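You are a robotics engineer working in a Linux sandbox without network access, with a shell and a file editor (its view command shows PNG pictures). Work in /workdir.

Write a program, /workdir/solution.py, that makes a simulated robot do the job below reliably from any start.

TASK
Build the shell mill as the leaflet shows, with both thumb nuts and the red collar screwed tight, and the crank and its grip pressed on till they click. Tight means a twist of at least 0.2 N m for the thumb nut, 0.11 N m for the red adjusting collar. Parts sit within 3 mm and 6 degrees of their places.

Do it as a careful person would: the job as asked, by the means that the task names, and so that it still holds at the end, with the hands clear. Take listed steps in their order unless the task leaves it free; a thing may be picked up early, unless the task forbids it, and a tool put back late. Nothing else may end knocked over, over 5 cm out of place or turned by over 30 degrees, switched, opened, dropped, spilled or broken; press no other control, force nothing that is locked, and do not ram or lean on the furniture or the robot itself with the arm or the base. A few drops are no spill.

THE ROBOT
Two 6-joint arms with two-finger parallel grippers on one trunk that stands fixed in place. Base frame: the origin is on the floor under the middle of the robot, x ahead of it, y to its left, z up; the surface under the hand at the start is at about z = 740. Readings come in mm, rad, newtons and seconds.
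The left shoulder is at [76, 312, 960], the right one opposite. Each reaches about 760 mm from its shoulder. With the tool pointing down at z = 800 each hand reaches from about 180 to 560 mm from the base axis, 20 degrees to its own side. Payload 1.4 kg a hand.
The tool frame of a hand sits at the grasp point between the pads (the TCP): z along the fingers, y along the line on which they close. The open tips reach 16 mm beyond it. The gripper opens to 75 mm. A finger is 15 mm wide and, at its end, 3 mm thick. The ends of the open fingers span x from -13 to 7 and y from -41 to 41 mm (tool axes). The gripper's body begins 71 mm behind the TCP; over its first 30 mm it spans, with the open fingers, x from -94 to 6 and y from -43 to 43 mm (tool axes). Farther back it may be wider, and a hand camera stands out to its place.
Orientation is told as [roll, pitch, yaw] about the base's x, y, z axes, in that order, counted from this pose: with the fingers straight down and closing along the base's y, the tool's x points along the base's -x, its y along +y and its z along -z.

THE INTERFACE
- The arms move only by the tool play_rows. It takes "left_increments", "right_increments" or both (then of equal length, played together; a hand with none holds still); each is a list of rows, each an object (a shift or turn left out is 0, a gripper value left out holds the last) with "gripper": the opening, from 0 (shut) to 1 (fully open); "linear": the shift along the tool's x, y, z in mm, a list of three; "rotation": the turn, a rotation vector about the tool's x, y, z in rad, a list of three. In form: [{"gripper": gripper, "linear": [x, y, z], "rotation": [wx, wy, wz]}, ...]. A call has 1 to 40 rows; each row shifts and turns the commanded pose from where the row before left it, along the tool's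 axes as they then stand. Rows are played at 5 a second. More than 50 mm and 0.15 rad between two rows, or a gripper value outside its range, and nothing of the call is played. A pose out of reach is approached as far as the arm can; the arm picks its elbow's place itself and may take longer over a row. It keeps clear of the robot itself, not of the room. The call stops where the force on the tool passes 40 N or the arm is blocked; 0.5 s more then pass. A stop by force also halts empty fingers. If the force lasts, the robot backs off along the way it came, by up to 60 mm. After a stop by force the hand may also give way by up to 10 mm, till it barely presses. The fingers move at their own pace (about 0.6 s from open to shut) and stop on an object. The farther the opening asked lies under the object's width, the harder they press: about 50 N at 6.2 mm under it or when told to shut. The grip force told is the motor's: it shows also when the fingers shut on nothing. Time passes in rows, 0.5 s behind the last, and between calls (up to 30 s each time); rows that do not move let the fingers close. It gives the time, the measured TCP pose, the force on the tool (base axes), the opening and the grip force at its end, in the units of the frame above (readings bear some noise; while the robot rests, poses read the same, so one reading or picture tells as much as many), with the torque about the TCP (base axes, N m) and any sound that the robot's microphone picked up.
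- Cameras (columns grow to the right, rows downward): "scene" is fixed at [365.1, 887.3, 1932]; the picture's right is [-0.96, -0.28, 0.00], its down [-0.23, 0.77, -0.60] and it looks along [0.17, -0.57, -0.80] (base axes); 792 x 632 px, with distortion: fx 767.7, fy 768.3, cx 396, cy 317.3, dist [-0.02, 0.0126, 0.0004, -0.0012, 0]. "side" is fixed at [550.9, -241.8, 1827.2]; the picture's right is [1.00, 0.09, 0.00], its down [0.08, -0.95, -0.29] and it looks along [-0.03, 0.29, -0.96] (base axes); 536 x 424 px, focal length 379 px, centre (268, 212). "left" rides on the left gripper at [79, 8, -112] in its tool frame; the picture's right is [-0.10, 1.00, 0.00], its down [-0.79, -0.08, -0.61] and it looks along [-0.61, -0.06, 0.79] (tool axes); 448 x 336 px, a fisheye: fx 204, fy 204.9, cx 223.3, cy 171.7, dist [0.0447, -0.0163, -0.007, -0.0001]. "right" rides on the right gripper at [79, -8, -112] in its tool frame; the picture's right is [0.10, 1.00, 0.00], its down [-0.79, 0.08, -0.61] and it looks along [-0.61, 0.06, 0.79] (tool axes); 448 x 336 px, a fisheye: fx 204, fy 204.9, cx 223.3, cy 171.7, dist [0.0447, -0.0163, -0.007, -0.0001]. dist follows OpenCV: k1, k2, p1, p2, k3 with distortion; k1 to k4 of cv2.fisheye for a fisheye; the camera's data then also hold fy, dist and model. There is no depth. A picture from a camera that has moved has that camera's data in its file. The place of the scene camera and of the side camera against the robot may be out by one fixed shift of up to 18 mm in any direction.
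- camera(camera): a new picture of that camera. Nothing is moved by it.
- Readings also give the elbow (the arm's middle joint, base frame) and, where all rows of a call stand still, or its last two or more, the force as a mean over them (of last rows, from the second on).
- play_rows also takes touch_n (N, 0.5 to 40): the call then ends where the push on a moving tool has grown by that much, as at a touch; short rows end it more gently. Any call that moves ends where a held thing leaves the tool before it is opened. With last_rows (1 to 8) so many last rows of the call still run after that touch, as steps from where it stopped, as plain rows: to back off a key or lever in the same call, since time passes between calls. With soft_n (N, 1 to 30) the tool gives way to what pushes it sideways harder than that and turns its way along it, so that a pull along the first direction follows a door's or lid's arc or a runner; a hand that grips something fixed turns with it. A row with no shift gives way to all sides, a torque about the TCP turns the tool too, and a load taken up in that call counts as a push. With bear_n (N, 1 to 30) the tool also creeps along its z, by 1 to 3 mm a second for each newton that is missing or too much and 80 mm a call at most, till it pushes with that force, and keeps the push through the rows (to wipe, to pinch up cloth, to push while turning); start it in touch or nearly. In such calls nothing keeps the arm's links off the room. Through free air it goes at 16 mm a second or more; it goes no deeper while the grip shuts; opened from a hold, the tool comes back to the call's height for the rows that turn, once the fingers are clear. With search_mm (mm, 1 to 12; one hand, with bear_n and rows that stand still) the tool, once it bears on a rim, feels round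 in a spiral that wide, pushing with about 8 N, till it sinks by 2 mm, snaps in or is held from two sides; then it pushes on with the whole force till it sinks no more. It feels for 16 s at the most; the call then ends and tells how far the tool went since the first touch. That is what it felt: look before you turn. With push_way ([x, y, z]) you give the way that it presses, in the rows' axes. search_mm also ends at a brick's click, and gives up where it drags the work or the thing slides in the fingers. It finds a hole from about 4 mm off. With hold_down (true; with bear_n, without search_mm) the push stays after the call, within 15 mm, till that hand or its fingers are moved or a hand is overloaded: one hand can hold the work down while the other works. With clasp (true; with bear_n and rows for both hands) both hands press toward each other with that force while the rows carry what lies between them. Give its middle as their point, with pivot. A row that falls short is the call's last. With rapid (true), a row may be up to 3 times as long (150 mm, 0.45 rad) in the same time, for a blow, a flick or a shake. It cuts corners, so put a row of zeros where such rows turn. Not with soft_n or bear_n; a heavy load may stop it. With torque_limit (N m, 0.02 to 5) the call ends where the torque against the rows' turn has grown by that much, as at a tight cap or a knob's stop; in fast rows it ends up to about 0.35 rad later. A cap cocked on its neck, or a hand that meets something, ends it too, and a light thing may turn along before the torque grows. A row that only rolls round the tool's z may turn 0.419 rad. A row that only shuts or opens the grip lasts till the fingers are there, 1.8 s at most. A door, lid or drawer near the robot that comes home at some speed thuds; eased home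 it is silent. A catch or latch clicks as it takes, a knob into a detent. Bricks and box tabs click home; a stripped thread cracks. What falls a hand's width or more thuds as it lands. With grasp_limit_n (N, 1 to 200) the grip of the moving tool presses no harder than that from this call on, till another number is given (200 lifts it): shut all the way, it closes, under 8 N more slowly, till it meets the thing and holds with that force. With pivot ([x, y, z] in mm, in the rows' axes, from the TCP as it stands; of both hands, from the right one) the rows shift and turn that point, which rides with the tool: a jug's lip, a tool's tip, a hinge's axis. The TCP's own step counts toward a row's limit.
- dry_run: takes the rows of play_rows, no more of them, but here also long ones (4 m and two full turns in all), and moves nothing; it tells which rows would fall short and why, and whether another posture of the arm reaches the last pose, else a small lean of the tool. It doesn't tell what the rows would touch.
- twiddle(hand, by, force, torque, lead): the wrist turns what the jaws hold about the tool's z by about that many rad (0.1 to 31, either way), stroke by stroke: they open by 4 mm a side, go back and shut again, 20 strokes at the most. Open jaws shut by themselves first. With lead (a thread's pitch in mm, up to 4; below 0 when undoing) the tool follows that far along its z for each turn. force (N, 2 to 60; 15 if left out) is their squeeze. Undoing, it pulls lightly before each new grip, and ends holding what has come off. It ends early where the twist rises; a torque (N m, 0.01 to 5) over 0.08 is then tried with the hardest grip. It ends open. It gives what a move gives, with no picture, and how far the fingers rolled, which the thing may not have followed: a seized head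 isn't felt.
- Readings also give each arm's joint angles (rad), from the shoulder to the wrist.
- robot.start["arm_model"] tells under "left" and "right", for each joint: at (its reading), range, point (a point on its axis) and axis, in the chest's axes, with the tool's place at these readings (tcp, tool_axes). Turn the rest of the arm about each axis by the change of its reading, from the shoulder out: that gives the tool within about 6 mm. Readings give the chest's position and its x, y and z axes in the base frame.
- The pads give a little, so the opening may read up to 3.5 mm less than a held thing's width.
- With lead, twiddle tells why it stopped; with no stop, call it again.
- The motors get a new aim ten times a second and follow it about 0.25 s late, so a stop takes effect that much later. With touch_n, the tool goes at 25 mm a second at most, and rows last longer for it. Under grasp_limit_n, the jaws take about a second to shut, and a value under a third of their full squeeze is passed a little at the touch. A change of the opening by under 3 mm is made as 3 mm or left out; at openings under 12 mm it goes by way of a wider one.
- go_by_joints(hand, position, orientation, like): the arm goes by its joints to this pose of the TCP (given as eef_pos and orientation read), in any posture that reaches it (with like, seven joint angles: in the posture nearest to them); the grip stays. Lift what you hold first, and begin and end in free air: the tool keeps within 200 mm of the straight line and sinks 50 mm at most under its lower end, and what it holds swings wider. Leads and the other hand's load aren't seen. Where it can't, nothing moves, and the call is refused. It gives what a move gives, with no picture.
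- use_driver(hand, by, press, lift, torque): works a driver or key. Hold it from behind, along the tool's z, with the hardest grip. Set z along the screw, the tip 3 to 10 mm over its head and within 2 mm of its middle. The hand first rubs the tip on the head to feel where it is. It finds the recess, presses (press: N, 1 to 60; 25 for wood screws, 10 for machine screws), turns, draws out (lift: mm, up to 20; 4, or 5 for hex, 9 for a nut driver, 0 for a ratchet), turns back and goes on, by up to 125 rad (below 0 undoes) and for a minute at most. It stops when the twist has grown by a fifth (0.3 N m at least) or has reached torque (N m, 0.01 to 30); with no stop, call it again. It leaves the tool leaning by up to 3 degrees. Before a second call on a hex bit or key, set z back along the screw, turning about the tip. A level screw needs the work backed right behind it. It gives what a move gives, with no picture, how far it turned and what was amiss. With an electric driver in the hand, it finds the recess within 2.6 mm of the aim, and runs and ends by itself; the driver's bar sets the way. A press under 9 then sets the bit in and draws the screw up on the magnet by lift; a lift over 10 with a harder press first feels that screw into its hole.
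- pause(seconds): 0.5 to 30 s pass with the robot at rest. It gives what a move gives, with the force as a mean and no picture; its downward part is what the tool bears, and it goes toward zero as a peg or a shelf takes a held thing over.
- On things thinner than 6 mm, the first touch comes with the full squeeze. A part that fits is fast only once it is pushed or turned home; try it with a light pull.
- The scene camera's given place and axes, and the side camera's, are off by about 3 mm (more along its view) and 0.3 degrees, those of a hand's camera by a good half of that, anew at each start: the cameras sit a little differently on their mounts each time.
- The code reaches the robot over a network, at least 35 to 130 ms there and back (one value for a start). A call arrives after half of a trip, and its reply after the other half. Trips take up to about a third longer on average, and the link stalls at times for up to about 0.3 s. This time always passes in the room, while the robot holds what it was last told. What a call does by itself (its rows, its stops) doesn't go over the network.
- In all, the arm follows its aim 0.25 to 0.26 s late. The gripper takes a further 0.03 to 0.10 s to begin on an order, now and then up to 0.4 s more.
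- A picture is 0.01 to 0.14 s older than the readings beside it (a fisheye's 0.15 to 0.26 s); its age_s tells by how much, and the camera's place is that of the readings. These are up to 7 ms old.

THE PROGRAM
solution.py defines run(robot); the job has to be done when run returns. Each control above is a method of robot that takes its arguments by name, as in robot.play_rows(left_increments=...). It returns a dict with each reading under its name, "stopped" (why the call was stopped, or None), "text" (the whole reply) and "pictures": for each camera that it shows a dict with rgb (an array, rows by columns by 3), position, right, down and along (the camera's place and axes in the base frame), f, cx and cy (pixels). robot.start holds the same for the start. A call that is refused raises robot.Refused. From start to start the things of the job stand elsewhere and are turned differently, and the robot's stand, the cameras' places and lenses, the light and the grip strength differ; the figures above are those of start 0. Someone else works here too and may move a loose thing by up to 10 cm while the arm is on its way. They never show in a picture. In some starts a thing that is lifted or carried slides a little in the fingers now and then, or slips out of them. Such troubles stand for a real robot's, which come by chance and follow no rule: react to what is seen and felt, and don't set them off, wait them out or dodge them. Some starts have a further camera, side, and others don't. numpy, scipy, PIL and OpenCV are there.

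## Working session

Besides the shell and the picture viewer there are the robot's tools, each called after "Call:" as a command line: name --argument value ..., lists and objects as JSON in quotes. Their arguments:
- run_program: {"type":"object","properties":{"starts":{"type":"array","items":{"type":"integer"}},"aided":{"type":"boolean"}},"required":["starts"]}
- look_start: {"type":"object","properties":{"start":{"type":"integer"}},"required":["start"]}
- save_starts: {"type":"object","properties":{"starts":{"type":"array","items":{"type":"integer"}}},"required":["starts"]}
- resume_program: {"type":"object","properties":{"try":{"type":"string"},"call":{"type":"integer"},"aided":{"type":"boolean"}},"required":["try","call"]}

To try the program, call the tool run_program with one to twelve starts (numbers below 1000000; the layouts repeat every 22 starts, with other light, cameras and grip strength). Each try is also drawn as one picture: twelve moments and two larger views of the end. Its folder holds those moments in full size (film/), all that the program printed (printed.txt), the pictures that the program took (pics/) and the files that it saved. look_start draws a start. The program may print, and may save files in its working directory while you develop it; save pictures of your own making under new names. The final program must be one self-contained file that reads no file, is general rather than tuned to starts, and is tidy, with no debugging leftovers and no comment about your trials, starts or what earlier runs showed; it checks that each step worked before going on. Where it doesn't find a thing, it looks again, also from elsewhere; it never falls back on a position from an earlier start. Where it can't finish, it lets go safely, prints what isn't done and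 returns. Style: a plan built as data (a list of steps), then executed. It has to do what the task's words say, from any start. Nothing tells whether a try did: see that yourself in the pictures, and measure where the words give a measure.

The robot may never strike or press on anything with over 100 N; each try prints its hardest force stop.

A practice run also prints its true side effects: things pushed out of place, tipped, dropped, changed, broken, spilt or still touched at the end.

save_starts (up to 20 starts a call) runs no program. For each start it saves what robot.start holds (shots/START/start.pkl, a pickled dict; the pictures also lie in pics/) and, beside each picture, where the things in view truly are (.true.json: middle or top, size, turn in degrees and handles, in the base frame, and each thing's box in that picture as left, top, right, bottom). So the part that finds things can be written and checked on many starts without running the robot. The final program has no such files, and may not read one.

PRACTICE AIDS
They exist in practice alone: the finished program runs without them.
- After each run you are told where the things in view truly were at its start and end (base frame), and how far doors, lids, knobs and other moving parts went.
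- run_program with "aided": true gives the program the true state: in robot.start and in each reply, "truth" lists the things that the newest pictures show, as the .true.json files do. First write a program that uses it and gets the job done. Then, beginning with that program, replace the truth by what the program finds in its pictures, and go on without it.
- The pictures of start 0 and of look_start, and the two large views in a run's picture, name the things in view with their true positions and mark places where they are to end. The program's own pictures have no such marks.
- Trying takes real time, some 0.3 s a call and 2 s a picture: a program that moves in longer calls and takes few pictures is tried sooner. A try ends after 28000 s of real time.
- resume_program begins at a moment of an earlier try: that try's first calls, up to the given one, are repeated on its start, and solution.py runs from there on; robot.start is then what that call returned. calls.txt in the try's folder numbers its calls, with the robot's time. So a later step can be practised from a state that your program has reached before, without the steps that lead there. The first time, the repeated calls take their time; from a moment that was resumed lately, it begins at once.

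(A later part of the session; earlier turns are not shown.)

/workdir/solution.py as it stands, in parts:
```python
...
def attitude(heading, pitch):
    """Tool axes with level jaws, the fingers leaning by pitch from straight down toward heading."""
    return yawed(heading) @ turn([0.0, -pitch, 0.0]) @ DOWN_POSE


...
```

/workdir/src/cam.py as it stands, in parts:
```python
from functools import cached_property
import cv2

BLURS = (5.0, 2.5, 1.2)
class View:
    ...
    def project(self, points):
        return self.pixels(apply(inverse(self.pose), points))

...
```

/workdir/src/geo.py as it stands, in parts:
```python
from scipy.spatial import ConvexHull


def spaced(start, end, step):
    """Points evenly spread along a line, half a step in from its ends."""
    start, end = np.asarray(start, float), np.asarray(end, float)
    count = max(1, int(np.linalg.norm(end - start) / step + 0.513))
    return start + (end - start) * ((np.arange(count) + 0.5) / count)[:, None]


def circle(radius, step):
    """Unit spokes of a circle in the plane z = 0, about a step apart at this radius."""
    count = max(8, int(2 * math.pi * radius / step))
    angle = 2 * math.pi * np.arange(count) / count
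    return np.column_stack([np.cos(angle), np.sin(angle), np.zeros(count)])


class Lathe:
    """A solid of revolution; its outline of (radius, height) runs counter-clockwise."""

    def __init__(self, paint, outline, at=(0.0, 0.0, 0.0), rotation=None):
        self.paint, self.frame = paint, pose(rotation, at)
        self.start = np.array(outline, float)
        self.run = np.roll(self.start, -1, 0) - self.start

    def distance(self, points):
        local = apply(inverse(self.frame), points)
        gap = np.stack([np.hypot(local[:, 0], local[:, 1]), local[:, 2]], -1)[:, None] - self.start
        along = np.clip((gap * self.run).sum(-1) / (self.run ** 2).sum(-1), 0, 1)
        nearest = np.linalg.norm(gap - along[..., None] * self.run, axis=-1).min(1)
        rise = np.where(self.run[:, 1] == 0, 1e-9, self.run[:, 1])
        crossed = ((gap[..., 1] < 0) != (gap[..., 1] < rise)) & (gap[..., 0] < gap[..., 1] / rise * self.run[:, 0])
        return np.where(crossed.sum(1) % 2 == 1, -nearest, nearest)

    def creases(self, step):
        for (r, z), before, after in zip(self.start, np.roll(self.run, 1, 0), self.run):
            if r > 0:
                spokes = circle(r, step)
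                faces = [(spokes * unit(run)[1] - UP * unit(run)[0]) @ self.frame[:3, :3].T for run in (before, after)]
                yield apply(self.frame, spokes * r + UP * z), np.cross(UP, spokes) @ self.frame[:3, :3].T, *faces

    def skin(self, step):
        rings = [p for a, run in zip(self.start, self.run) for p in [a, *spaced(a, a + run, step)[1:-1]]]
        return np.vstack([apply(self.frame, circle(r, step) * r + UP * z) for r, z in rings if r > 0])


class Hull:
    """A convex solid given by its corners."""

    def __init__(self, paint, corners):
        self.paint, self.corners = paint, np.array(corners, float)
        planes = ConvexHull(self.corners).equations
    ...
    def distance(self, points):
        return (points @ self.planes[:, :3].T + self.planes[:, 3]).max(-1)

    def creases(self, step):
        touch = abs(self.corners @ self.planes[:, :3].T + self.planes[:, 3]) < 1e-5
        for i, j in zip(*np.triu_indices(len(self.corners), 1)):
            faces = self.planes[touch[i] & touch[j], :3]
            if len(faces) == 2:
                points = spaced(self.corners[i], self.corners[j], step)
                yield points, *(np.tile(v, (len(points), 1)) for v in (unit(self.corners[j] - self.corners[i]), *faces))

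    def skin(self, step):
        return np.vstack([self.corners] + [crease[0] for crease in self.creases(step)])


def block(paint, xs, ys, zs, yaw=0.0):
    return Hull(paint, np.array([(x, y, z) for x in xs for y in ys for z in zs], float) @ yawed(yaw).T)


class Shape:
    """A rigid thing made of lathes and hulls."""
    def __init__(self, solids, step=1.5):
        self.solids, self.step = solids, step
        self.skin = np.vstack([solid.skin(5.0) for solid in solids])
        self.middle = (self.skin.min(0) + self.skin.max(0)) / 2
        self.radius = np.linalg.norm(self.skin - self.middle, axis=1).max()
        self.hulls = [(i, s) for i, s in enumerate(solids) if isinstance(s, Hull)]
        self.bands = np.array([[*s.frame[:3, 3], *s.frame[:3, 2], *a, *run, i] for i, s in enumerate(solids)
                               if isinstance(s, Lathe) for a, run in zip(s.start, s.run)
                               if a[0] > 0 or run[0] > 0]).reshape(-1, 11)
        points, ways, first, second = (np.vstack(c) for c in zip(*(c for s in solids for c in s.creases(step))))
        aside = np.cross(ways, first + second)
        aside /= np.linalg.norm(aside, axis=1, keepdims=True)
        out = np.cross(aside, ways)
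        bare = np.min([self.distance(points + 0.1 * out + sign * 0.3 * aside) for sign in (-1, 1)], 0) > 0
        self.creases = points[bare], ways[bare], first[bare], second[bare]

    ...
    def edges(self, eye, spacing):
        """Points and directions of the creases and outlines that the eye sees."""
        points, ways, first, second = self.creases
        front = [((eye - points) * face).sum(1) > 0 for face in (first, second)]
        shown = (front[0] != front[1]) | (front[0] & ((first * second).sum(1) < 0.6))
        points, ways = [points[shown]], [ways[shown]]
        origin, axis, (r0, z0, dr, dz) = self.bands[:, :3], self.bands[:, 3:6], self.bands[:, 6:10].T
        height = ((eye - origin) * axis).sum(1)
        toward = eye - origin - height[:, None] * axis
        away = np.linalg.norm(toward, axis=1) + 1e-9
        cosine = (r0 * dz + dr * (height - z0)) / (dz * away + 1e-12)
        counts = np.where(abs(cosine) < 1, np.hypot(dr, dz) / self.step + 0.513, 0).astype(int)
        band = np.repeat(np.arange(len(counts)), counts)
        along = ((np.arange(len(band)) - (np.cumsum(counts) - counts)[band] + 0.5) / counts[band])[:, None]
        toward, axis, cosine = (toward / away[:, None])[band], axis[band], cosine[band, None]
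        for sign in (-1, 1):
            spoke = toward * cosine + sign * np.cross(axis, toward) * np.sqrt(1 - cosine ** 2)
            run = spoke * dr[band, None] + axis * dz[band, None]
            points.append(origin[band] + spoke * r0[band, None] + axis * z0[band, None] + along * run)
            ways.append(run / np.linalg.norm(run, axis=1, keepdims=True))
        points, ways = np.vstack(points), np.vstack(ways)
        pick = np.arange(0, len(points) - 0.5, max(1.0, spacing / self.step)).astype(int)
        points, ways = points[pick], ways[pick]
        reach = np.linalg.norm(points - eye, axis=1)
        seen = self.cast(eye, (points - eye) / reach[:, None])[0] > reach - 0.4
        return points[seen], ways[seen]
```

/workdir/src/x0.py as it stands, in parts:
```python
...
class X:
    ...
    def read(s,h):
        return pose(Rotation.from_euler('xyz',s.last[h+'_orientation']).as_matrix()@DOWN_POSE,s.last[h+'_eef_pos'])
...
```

```bash
cd /workdir && mkdir -p old && cp -r src old/ && mv ba0.py ba1.py ba1.pkl cal*.py d[1-6].py fr*.py k[01].py leaf.py shp.py stats_.py old/ && cp dv.py mont.py old/ && rm src/e?.py src/x0.py
cat > src/head.py <<'EOF'
"""Builds the shell mill of the leaflet with two soft arms and their hand cameras."""
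import itertools
import math
import time
from dataclasses import dataclass, field
from functools import cached_property

import cv2
import numpy as np
from scipy.linalg import block_diag
from scipy.spatial import ConvexHull
from scipy.spatial.transform import Rotation

EOF
cat > src/kin.py <<'EOF'

# ---------------------------------------------------------------- poses and arm kinematics

UP = np.array([0.0, 0.0, 1.0])
DEGREE = math.pi / 180
DOWN_POSE = np.diag([-1.0, 1.0, -1.0])
SIDE = {"left": 1.0, "right": -1.0}
SHOULDER = {hand: np.array([60.0, 300.0 * side, 960.0]) for hand, side in SIDE.items()}
UPPER, FORE, FORE_ANGLE = 264.0, math.hypot(245.0, 60.0), math.atan2(60.0, 245.0)
WRIST, HAND, CRANKED = 74.0, 166.3, 44.0
JOINT_LOW = np.array([-2.583, -1.536, 0.035, -1.536, 0.035, -2.059])
JOINT_HIGH = np.array([3.019, 2.059, 3.054, 1.536, 3.107, 2.059])


def norm(v):
    return np.linalg.norm(v, axis=-1)


def dot(a, b):
    return (a * b).sum(-1)


def unit(v):
    return np.asarray(v, float) / np.maximum(norm(v), 1e-12)[..., None]


def turn(vector):
    return Rotation.from_rotvec(np.array(vector, float)).as_matrix()


def turn_vector(matrix):
    return Rotation.from_matrix(matrix[..., :3, :3]).as_rotvec()


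def yawed(angle):
    return turn(np.multiply.outer(angle, UP))


def pose(rotation=np.eye(3), position=(0.0, 0.0, 0.0)):
    out = np.zeros(np.broadcast_shapes(np.shape(rotation)[:-2], np.shape(position)[:-1]) + (4, 4))
    out[..., :3, :3], out[..., :3, 3], out[..., 3, 3] = rotation, position, 1.0
    return out


def shifted(place, shift):
    return pose(place[..., :3, :3], place[..., :3, 3] + shift)


def turned(place, vector, about):
    """The pose turned by a rotation vector round a point."""
    rotation = turn(vector)
    return pose(rotation, about - rotation @ about) @ place


def inverse(place):
    back = np.swapaxes(place[..., :3, :3], -1, -2)
    return pose(back, -(back @ place[..., :3, 3:])[..., 0])


def apply(place, points):
    """Points carried by a pose; with several poses, one set of points for each."""
    origin = place[:3, 3] if place.ndim == 2 else place[..., None, :3, 3]
    return np.asarray(points, float) @ np.swapaxes(place[..., :3, :3], -1, -2) + origin


def between(start, end, count):
    """Evenly spaced poses after start, up to and with end."""
    share = np.arange(1, count + 1)[:, None] / count
    rotations = start[:3, :3] @ turn(share * turn_vector(inverse(start) @ end))
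    return pose(rotations, start[:3, 3] + share * (end[:3, 3] - start[:3, 3]))


def attitude(heading, pitch):
    """Tool axes with level jaws, the fingers leaning by pitch from straight down toward heading."""
    return yawed(heading) @ turn(np.multiply.outer(pitch, [0.0, -1.0, 0.0])) @ DOWN_POSE


def swung(first, second, angle):
    """Two square axes turned in their own plane."""
    c, s = np.cos(angle)[..., None], np.sin(angle)[..., None]
    return c * first + s * second, c * second - s * first


def joints_for(hand, tool):
    """The six joint angles for tool poses; NaN where a pose lies beyond the arm's length."""
    side, x, z = SIDE[hand], tool[..., :3, 0], tool[..., :3, 2]
    wrist = tool[..., :3, 3] - CRANKED * x - HAND * z - SHOULDER[hand]
    azimuth = np.arctan2(wrist[..., 1], wrist[..., 0])
    out, across = swung(*np.eye(3)[:2], azimuth)
    dip = np.arctan2(-z[..., 2], dot(z, out))
    r, h = dot(wrist, out) - 20.0 - WRIST * np.cos(dip), wrist[..., 2] + WRIST * np.sin(dip)
    c = (r * r + h * h - UPPER ** 2 - FORE ** 2) / (2 * UPPER * FORE)
    bend = np.arccos(np.where(abs(c) < 1, c, np.nan))
    shoulder = np.arctan2(r, h) - np.arctan2(FORE * np.sin(bend), UPPER + FORE * c)
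    swing = np.arcsin(np.clip(dot(z, across), -1, 1))
    normal = swung(out, -UP, dip)[1]
    roll = np.arctan2(dot(np.cross(normal, x), z), dot(normal, x))
    return np.stack([-side * azimuth, shoulder, bend + FORE_ANGLE, dip - shoulder - bend - FORE_ANGLE + math.pi / 2,
                     math.pi / 2 + side * swing, -side * roll], -1)


def frames_for(hand, joints):
    """A point on each joint's axis, the axes, and the tool's pose."""
    side, q = SIDE[hand], np.moveaxis(joints, -1, 0)
    out, across = swung(*np.eye(3)[:2], -side * q[0])
    points = [SHOULDER[hand] + 0.0 * out, SHOULDER[hand] + 20.0 * out]
    over, ahead = UP, out
    for angle, length, rise in ((q[1], 0.0, UPPER), (q[2] - math.pi / 2, 245.0, 60.0), (q[3], WRIST, 0.0)):
        over, ahead = swung(over, ahead, angle)
        points.append(points[-1] + length * ahead + rise * over)
    ahead, sideways = swung(ahead, across, side * (q[4] - math.pi / 2))
    sideways, back = swung(sideways, over, -side * q[5])
    axes = [0.0 * out - side * UP, across, across, across, side * over, -side * ahead]
    tool = pose(np.stack([-back, sideways, ahead], -1), points[-1] + HAND * ahead - CRANKED * back)
    return np.stack(points + points[-1:], -2), np.stack(axes, -2), tool


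def tool_for(hand, joints):
    return frames_for(hand, joints)[2]

EOF
python3 - <<'EOF'
import re
g=open('/workdir/src/geo.py').read()
g=g.replace("from scipy.spatial import ConvexHull\n","\n# ---------------------------------------------------------------- solids\n",1).replace("rotation=None","rotation=np.eye(3)")
g=g.replace('''    def skin(self, step):
        return np.vstack([self.corners] + [crease[0] for crease in self.creases(step)])
''','''    def skin(self, step):
        points = [self.corners] + [crease[0] for crease in self.creases(step)]
        for plane in self.planes:
            basis = np.linalg.svd(plane[None, :3])[2][1:]
            flat = self.corners @ basis.T
            lines = [np.arange(low + step, high, 1.6 * step) for low, high in zip(flat.min(0), flat.max(0))]
            grid = np.array(list(itertools.product(*lines))).reshape(-1, 2) @ basis - plane[:3] * plane[3]
            points.append(grid[self.distance(grid) < 1e-6])
        return np.vstack(points)
''')
g=g.replace("rings = [p for a, run in zip(self.start, self.run) for p in [a, *spaced(a, a + run, step)[1:-1]]]\n        return np.vstack([apply(self.frame, circle(r, step) * r + UP * z) for r, z in rings if r > 0])",
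"rings = np.vstack([np.linspace(a, a + run, math.ceil(norm(run) / step), endpoint=False)\n                           for a, run in zip(self.start, self.run)])\n        return np.vstack([apply(self.frame, circle(r, step) * r + UP * z) for r, z in rings if r > 0])")
g=g.replace("np.linalg.norm(end - start)","norm(end - start)").replace("np.linalg.norm(gap - along[..., None] * self.run, axis=-1)","norm(gap - along[..., None] * self.run)").replace("np.linalg.norm(self.skin - self.middle, axis=1)","norm(self.skin - self.middle)").replace("np.linalg.norm(toward, axis=1)","norm(toward)").replace("run / np.linalg.norm(run, axis=1, keepdims=True)","unit(run)").replace("np.linalg.norm(points - eye, axis=1)","norm(points - eye)").replace("""aside = np.cross(ways, first + second)
        aside /= np.linalg.norm(aside, axis=1, keepdims=True)""","aside = unit(np.cross(ways, first + second))").replace("solid.skin(5.0)","solid.skin(3.4 * step)")
open('/workdir/src/geo.py','w').write(g+"\n")
c=open('/workdir/src/cam.py').read()
c=c.replace("from functools import cached_property\nimport cv2\n","\n# ---------------------------------------------------------------- pictures\n",1)
open('/workdir/src/cam.py','w').write(c+"\n")
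EOF
cat > src/parts.py <<'EOF'

# ---------------------------------------------------------------- the kit
# A part's frame has its origin in the middle of its underside and its long axis along y.
# The mill's frame lies on the board's top, under the spindle's socket.

BOARD = np.array([[-235.0, -441.0], [85.0, 441.0]])
PLATE = np.array([[-89.0, -90.0], [65.0, 90.0]])
BOARD_THICKNESS, PLATE_THICKNESS = 9.0, 7.0
STUD_Y, STUD_TOP = 58.0, 188.0
CUP = (-73.0, -74.0)
HOLDERS = {"spindle": (25.0, 145.0, 0.0), "brush": (-15.0, 370.0, 0.0)}


def tube(paint, inner, outer, bottom, top, at=(0.0, 0.0, 0.0)):
    return Lathe(paint, [(inner, bottom), (outer, bottom), (outer, top), (inner, top)], at)


def ears(paint, root, bottom, top):
    """Two arms with the lugs that go over the studs."""
    return [solid for s in (-1, 1) for solid in (block(paint, (-8, 8), (s * root, s * 52), (bottom, top)),
                                                 tube(paint, 4.5, 10.5, bottom, top, (0, s * STUD_Y, 0)))]


@dataclass
class Bite:
    """Where the jaws may take a part: the finger tips' place, the width, and the headings that fit (any, if round)."""
    tip: tuple
    width: float
    headings: tuple = tuple(range(0, 360, 10))
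    cost: float = 0.0


@dataclass(eq=False)
class Kind:
    """A kind of part: its solids, how often it repeats in a turn (0 if round), its mass in kg and its bites."""
    solids: list
    repeats: int
    mass: float = 0.0
    bites: list = field(default_factory=list)
    step: float = 1.5

    @cached_property
    def shape(self):
        return Shape(self.solids, self.step)


MILL = Kind([
    block("grey", *PLATE.T, (0, PLATE_THICKNESS)), block("brown", (-54, 54), (-74, 74), (56, 68)),
    *[block("brown", (-49.5, 50), (s * 44, s * 62), (7, 56)) for s in (-1, 1)],
    *[Lathe("steel", [(0, 68), (4, 68), (4, STUD_TOP - 4), (2, STUD_TOP), (0, STUD_TOP)], (0, s * STUD_Y, 0))
      for s in (-1, 1)],
    tube("grey", 6.5, 11, 7, 29, (*CUP, 0)), tube("dark", 0, 24, 68, 68.2), tube("grey", 8, 12, 68, 68.4),
    tube("brown", 4.5, 12, 0, 16, HOLDERS["spindle"]), tube("brown", 6.5, 14.5, 0, 20, HOLDERS["brush"])], 1)
PLANK = Kind([block("board", *BOARD.T, (-BOARD_THICKNESS, 0))], 1, step=12.0)

KINDS = {
    "drawer": Kind([
        block("wood", (-39, -31), (-50, 50), (0, 45)), block("wood", (-31, 59), (-42, 42), (0, 4)),
        *[block("wood", (-31, 59), (s * 37, s * 42), (0, 38)) for s in (-1, 1)],
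        block("wood", (54, 59), (-42, 42), (0, 38)),
        Lathe("brass", [(0, 0), (4, 0), (4, 12), (11, 12), (11, 18), (8, 20), (0, 20)], (-39, 0, 24),
              turn([0, -math.pi / 2, 0]))], 1, 0.09,
        [Bite((-54, 0, 15), 22, (0,)), *[Bite((10, s * 39.5, 22), 5, (0, 180), 1.0) for s in (-1, 1)],
         Bite((-35, 26, 29), 8, (270,), 2.0), Bite((-35, -26, 29), 8, (90,), 2.0),
         Bite((56.5, 0, 20), 5, (90, 270), 2.0)]),
    "foot": Kind([Lathe("brass", [(0, 0), (6.3, 0), (7.5, 1.5), (7.5, 10), (11, 10), (11, 20), (6, 20), (4.3, 18),
                                  (4.3, 3), (0, 3)])], 0, 0.04, [Bite((0, 0, 10), 22)]),
    "spindle": Kind([Lathe("steel", [(0, 0), (2.5, 0), (4, 2), (4, 17), (8, 17), (8, 20), (4, 20), (4, 143), (2, 146),
                                     (0, 146)])], 0, 0.06, [Bite((0, 0, 68), 8)]),
    "sweeper": Kind([tube("orange", 4.3, 9, 0, 12),
                     *[block("orange", (-1.4, 1.4), (s * 8, s * 22), (0, 8)) for s in (-1, 1)]], 2, 0.005,
                    [Bite((0, 0, 2.2), 18), Bite((1, 0, 2.2), 44, (0, 180), 1.0)]),
    "cone": Kind([Lathe("steel", [(4.3, 0), (18, 0), (18, 7), (11, 24), (4.3, 24)])], 0, 0.12,
                 [Bite((0, 0, 2.2), 36)]),
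    "worm": Kind([Lathe("grey", [(4.3, 0), (9.3, 0), (11.4, 3), (11.4, 21), (9.3, 22), (9.3, 25), (4.3, 25)])],
                 0, 0.03, [Bite((0, 0, 5), 23)]),
    "housing": Kind([tube("green", 25, 30, 0, 32), *ears("green", 27, 0, 12)], 2, 0.15, [Bite((0, 0, 15), 60)]),
    "ring": Kind([Lathe("steel", [(20, 0), (24.5, 0), (24.5, 8), (29, 8), (29, 26), (20, 26), (16, 22)])], 0, 0.2,
                 [Bite((0, 0, 10), 58)]),
    "hopper": Kind([Lathe("green", [(18, 0), (24, 0), (24.2, 3), (41, 31), (41, 40), (38, 40), (38, 32), (18, 3)]),
                    *ears("green", 39, 29, 40)], 2, 0.12,
                   [*[Bite((0, s * STUD_Y, 25), 21) for s in (-1, 1)],
                    *[Bite((0, s * 53.2, 33), 30.5, (0, 180), 1.5) for s in (-1, 1)]]),
    "guard": Kind([tube("yellow", 4.4, 8, 0, 14), tube("yellow", 25, 28, 0, 3),
                   *[block("yellow", (-1.2, 1.2), (7, 26), (0, 3), k * math.pi / 3) for k in range(6)]], 6, 0.01,
                  [Bite((0, 0, 5), 16)]),
    "bridge": Kind([Lathe("grey", [(8, 0), (12.5, 0), (12.5, 10), (12, 10), (12, 20), (8, 20)]),
                    *ears("grey", 9, 0, 10)], 2, 0.1, [Bite((0, 0, 12), 24)]),
    "top": Kind([Lathe("white", [(4.3, 0), (7.5, 0), (7.5, 14), (12, 14), (12, 23), (4.3, 23)])], 0, 0.01,
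                [Bite((0, 0, 13), 24)]),
    "nut": Kind([Lathe("brass", [(4.3, 0), (8.5, 0), (8.5, 4), (13.8, 4), (13.8, 14), (4.3, 14)])], 0, 0.04,
                [Bite((0, 0, 3), 27.6)]),
    "collar": Kind([Lathe("red", [(12.5, 0), (19, 0), (19, 22), (4.7, 22), (4.7, 19), (12.5, 19)])], 0, 0.02,
                   [Bite((0, 0, 5), 38)]),
    "crank": Kind([Lathe("grey", [(4.2, 0), (11, 0), (11, 16), (9.5, 18), (0, 18), (0, 12), (4.2, 12)]),
                   block("grey", (-7, 7), (-82, -9), (0.4, 5.5)),
                   Lathe("steel", [(0, 5.5), (4, 5.5), (4, 20), (2.5, 22), (0, 22)], (0, -73.5, 0))], 1, 0.07,
                  [Bite((0, 0, 7.5), 22)]),
    "grip": Kind([Lathe("wood", [(4.2, 0), (10, 0), (10.5, 15), (13.7, 22), (13.7, 28), (8, 34), (0, 34), (0, 17),
                                 (4.2, 17)])], 0, 0.01, [Bite((0, 0, 17), 27.4)]),
    "brush": Kind([tube("blue", 0, 6, 0, 58), Lathe("steel", [(0, 58), (6.4, 58), (6.4, 70), (9, 90), (0, 90)])],
                  0, 0.02, [Bite((0, 0, 27), 12)]),
}

# The hand, in the tool's frame; a finger's inner face lies in y = 0.
FINGER_SECTIONS = [[(x, y, z) for x in (back, 7) for y in (inner, outer)] for z, back, inner, outer in (
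    (16, -7, 0, 1.2), (-12, -26, 0.3, 6), (-42, -55, 2, 18.5), (-58, -94, 0, 24), (-71, -94, 0, 24))]
FINGER = Kind([Hull("dark", a + b) for a, b in zip(FINGER_SECTIONS, FINGER_SECTIONS[1:])], 1)
PALM = Kind([block("dark", (-94, 7), (-50, 50), (-100, -55)), tube("dark", 0, 32, -200, -100, (-CRANKED, 0, 0))],
            1, step=8.0)

EOF
cat > src/belief.py <<'EOF'

# ---------------------------------------------------------------- what is believed, and how surely

class Belief:
    """One Kalman filter over the errors of the arms, the cameras and the parts."""

    def __init__(self):
        self.cov, self.members = np.zeros((0, 0)), []

    def enrol(self, member, spreads):
        self.members.append(member)
        self.cov = block_diag(self.cov, np.diag(np.square(spreads)))
        return slice(len(self.cov) - len(spreads), len(self.cov))

    def widen(self, slot, columns):
        """Columns over one member's errors, as columns over all errors."""
        out = np.zeros((len(columns), len(self.cov)))
        out[:, slot] = columns
        return out

    def nudge(self, change):
        for member in self.members:
            if change[member.slot].any():
                member.nudge(change[member.slot])

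    def loosen(self, slot, doubt, keep=1.0):
        """Keeps a share of some errors and adds new ones: spreads, or a matrix with one column for each cause."""
        doubt = np.diag(doubt) if np.ndim(doubt) == 1 else doubt
        self.cov[slot] *= keep
        self.cov[:, slot] *= keep
        self.cov[slot, slot] += doubt @ doubt.T

    def recast(self, slot, link):
        """Replaces some errors by a linear mix of all errors."""
        self.cov[slot] = link @ self.cov
        self.cov[:, slot] = self.cov @ link.T

    def fuse(self, link, weight, pull):
        """Takes in a measurement of link @ errors, given in information form."""
        shared = self.cov @ link.T
        gain = shared @ np.linalg.inv(np.eye(len(link)) + weight @ link @ shared)
        self.cov -= gain @ weight @ shared.T
        self.cov = (self.cov + self.cov.T) / 2
        self.nudge(gain @ pull)

    def measure(self, link, misses, spreads):
        weight = np.diag(1 / np.square(spreads))
        self.fuse(link, weight, weight @ misses)


def spin(axes, origin, point):
    """Columns of (turn, shift of the point) for turns round axes through an origin."""
    return np.hstack([axes, np.cross(axes, point - origin)]).T


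def slide(axes):
    return np.hstack([np.zeros_like(axes), axes]).T


class Body:
    """A rigid thing; its pose is kept in the frame of the hand that holds it, or else in the base frame."""

    def __init__(self, belief, name, kind, place=None):
        self.belief, self.name, self.kind = belief, name, kind
        self.shape = kind.shape if kind else None
        self.pivot = self.shape.middle if kind else np.zeros(3)
        self.local, self.holder, self.fitted = place, None, False
        self.slot = belief.enrol(self, np.zeros(6))

    @property
    def known(self):
        return self.local is not None

    @property
    def pose(self):
        return self.holder.tool @ self.local if self.holder else self.local

    @property
    def middle(self):
        return apply(self.pose, self.pivot)

    def nudge(self, change):
        if self.known:
            self.local = shifted(turned(self.local, change[:3], apply(self.local, self.pivot)), change[3:])

    def motion(self, point):
        """How the body's turn and the place of a point on it follow from the errors."""
        axes = self.holder.tool[:3, :3].T if self.holder else np.eye(3)
        own = self.belief.widen(self.slot, np.hstack([spin(axes, self.middle, point), slide(axes)]))
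        return own + self.holder.motion(point) if self.holder else own

    def doubt(self, tilt=0.0, yaw=0.0, level=0.0, height=0.0, keep=1.0):
        """Adds doubt about the pose: degrees and millimetres along the base's axes."""
        back = self.holder.tool[:3, :3].T if self.holder else np.eye(3)
        spreads = [tilt * DEGREE, tilt * DEGREE, yaw * DEGREE, level, level, height]
        self.belief.loosen(self.slot, block_diag(back, back) * spreads, keep)

    def put(self, place, **doubts):
        """Forgets what was believed and starts from this pose in the base frame (None: not known)."""
        self.local, self.holder = place, None
        self.doubt(keep=0.0, **doubts)

    def hand_to(self, holder):
        """From now on the body rides with this arm, or with None stays where it is."""
        place, link = self.pose, self.motion(self.middle)
        if holder:
            back = holder.tool[:3, :3].T
            place, link = inverse(holder.tool) @ place, block_diag(back, back) @ (link - holder.motion(self.middle))
        self.belief.recast(self.slot, link)
        self.local, self.holder = place, holder


# How an arm differs from its readings: each error's expected values and spreads (rad, mm, rad per N m).
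ARM_ERRORS = {
    "offset": ([0] * 6, [0.012, 0.012, 0.008, 0.065, 0.02, 0.025]),
    "gain": ([0] * 6, [0.004] * 6),
    "sag": ([0, 6e-4, 3e-4, 6e-3, 7e-3, 0], [0, 6e-4, 6e-4, 6e-3, 6e-3, 6e-3]),
    "lash": ([0.0027, 0, 0, 0, 0, 0], [0.001, 0, 0, 5e-4, 0.001, 0.001]),
    "play": ([0] * 6, [0.0012, 0.001, 0.001, 0.002, 0.002, 0.002]),
    "stand": ([0, 0, 0], [20.0, 10.0, 10.0]),
    "lean": ([0, -0.013], [0.005, 0.006]),
    "tip": ([1.8, 0, -1.8], [1.5] * 3),
    "lens turn": ([0] * 3, [0.004] * 3),
    "lens shift": ([0] * 3, [1.8] * 3),
}
MID_JOINTS = np.array([0.4, 0.5, 1.7, 0.4, 1.57, 0.0])
LINK_MASSES = np.array([0.0, 1.3, 1.0, 0.45, 0.4, 0.7])


def gravity_torques(hand, joints, load):
    """What the links' weight and a load (kg) at the TCP put on each joint, in N m."""
    points, axes, tool = frames_for(hand, joints)
    hand_points = apply(tool, [[-CRANKED, 0, -150], [-CRANKED, 0, -80], [0, 0, 5]])
    centres = np.concatenate([(points[..., :4, :] + points[..., 1:5, :]) / 2, hand_points], -2)
    borne = np.triu(np.tile(np.append(LINK_MASSES, load), (6, 1)))
    moments = borne @ centres - borne.sum(1)[:, None] * points
    return dot(np.cross(moments, -9.81e-3 * UP), axes)


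class ArmModel:
    """Turns an arm's readings into the true pose of its hand and camera."""

    def __init__(self, belief, name, reading, mount):
        self.belief, self.name, self.mount = belief, name, mount
        self.values, spreads = (np.concatenate(column).astype(float) for column in zip(*ARM_ERRORS.values()))
        ends = np.cumsum([len(values) for values, _ in ARM_ERRORS.values()])
        self.error = dict(zip(ARM_ERRORS, np.split(self.values, ends)))
        self.slot = belief.enrol(self, spreads)
        play_end = self.slot.start + ends[list(ARM_ERRORS).index("play")]
        self.play_slot = slice(play_end - 6, play_end)
        self.motors, self.slack, self.held = joints_for(name, reading), np.zeros(6), None
        self.refresh()

    @property
    def load(self):
        return self.held.kind.mass if self.held else 0.0

    def factors(self, motors, slack):
        """What the first five errors are multiplied by, joint by joint."""
        return np.broadcast_arrays(1.0, motors - MID_JOINTS, gravity_torques(self.name, motors, self.load), slack, 1.0)

    def bend(self, motors, slack):
        """How far the links stand from where the motors are read."""
        return sum(factor * values for factor, values in zip(self.factors(motors, slack), self.error.values()))

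    def refresh(self):
        self.base = shifted(turned(pose(), [*self.error["lean"], 0], SHOULDER[self.name]), self.error["stand"])
        self.joints = self.motors + self.bend(self.motors, self.slack)
        self.points, self.axes, self.tool = self.frames(self.joints)
        self.camera = self.tool @ self.mount @ pose(turn(self.error["lens turn"]), self.error["lens shift"])

    def frames(self, joints):
        points, axes, tool = frames_for(self.name, joints)
        return apply(self.base, points), axes @ self.base[:3, :3].T, self.base @ tool @ pose(position=self.error["tip"])

    def joints_at(self, tool):
        return joints_for(self.name, inverse(self.base) @ tool @ pose(position=-self.error["tip"]))

    def nudge(self, change):
        self.values += change
        self.refresh()

    def motion(self, point, lens=False):
        """How the hand's turn and the place of a point on it (or on its camera) follow from the errors."""
        joints, eye = spin(self.axes, self.points, point), self.camera[:3, :3].T * lens
        columns = [joints * factor for factor in self.factors(self.motors, self.slack)]
        columns += [slide(np.eye(3)), spin(np.eye(3)[:2], SHOULDER[self.name], point), slide(self.tool[:3, :3].T),
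                    spin(eye, self.camera[:3, 3], point), slide(eye)]
        return self.belief.widen(self.slot, np.hstack(columns))

    def slack_along(self, path):
        """Which side of its backlash each link lies on, as the motors go through these angles."""
        slack = [self.slack]
        for step in np.diff(np.vstack([self.motors, path]), axis=0):
            slack.append(np.clip(slack[-1] - step / 0.003, -1, 1))
        return np.array(slack[1:])

    def moved(self, path):
        """Takes note that the motors went through these angles."""
        keep = math.exp(-norm(np.diff(np.vstack([self.motors, path]), axis=0)).sum() / 0.6)
        self.motors, self.slack = path[-1], self.slack_along(path)[-1]
        self.error["play"] *= keep
        self.belief.loosen(self.play_slot, np.array(ARM_ERRORS["play"][1]) * math.sqrt(1 - keep ** 2), keep)
        self.refresh()

EOF
cat > dv.py <<'EOF'
import pickle,sys,os,glob
for _m in 'head kin geo parts cam belief arm sight find plan job'.split():
    if os.path.exists(f'src/{_m}.py'): exec(compile(open(f'src/{_m}.py').read(),f'src/{_m}.py','exec'))
from mont import mont
np.set_printoptions(precision=2,suppress=True,linewidth=170)
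def crop(v,c,half,n=300,pts=()):
    c=np.array(c);o=v.pose[:3,3];a=unit(c-o);r=unit(np.cross(a,UP)) if abs(a[2])<.97 else unit(np.cross(a,[1,0,0]));d=np.cross(a,r)
    g=np.linspace(-half,half,n);P=c+g[None,:,None]*r+g[:,None,None]*d
    uv=v.project(P).astype('f');im=cv2.remap(v.rgb,uv[...,0],uv[...,1],cv2.INTER_CUBIC)[...,::-1].copy()
    for P in pts:
        Q=(P-o)/((P-o)@a)[:,None]*np.linalg.norm(c-o)
        for u in (np.c_[Q@r,Q@d]/half+1)/2*(n-1):
            if abs(u).max()<5000: cv2.circle(im,tuple(int(x*8) for x in u),6,(255,255,0),-1,cv2.LINE_AA,3)
    return im
def overlay(v,uvs,k=2,flip=True):
    im=cv2.resize(v.rgb[...,::-1],None,fx=k,fy=k,interpolation=cv2.INTER_CUBIC)
    for uv in uvs:
        u=np.rint((uv+.5)*k-.5).astype(int);im[u[:,1],u[:,0]]=(255,255,0)
    return im[::-1,::-1].copy() if flip and v.fisheye else im
EOF
python3 -c "
from dv import *
o={};exec(open('old/src/kin.py').read(),o)
q=np.random.rand(5,6)*.5+MID_JOINTS
for h in SIDE:
  P,A,T=frames_for(h,q);ax,U=o['frames_for'](h,q[2]);print(abs(T[2]-U).max(),abs(np.array(ax)[:,0]-P[2]).max(),abs(np.array(ax)[:,1]-A[2]).max(),abs(joints_for(h,T)-q).max(),gravity_torques(h,q,0)[0],gravity_torques(h,q[0],.2))
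t=time.time();print({k:len(v.shape.skin) for k,v in KINDS.items()},len(MILL.shape.skin),len(PLANK.shape.skin),time.time()-t)
"
```

```text
1.1368683772161603e-13 2.2737367544323206e-13 2.220446049250313e-16 4.440892098500626e-16 [ 0.    7.17  2.1  -0.56 -0.02 -0.  ] [ 0.    7.5   2.12 -0.79  0.01  0.02]
1.1368683772161603e-13 2.2737367544323206e-13 2.220446049250313e-16 4.440892098500626e-16 [ 0.    7.17  2.1  -0.56 -0.02 -0.  ] [ 0.    7.5   2.12 -0.79  0.01  0.02]
{'drawer': 1399, 'foot': 122, 'spindle': 274, 'sweeper': 148, 'cone': 214, 'worm': 151, 'housing': 864, 'ring': 470, 'hopper': 1152, 'guard': 388, 'bridge': 476, 'top': 136, 'nut': 127, 'collar': 286, 'crank': 281, 'grip': 188, 'brush': 206} 3683 262 0.0954132080078125
```

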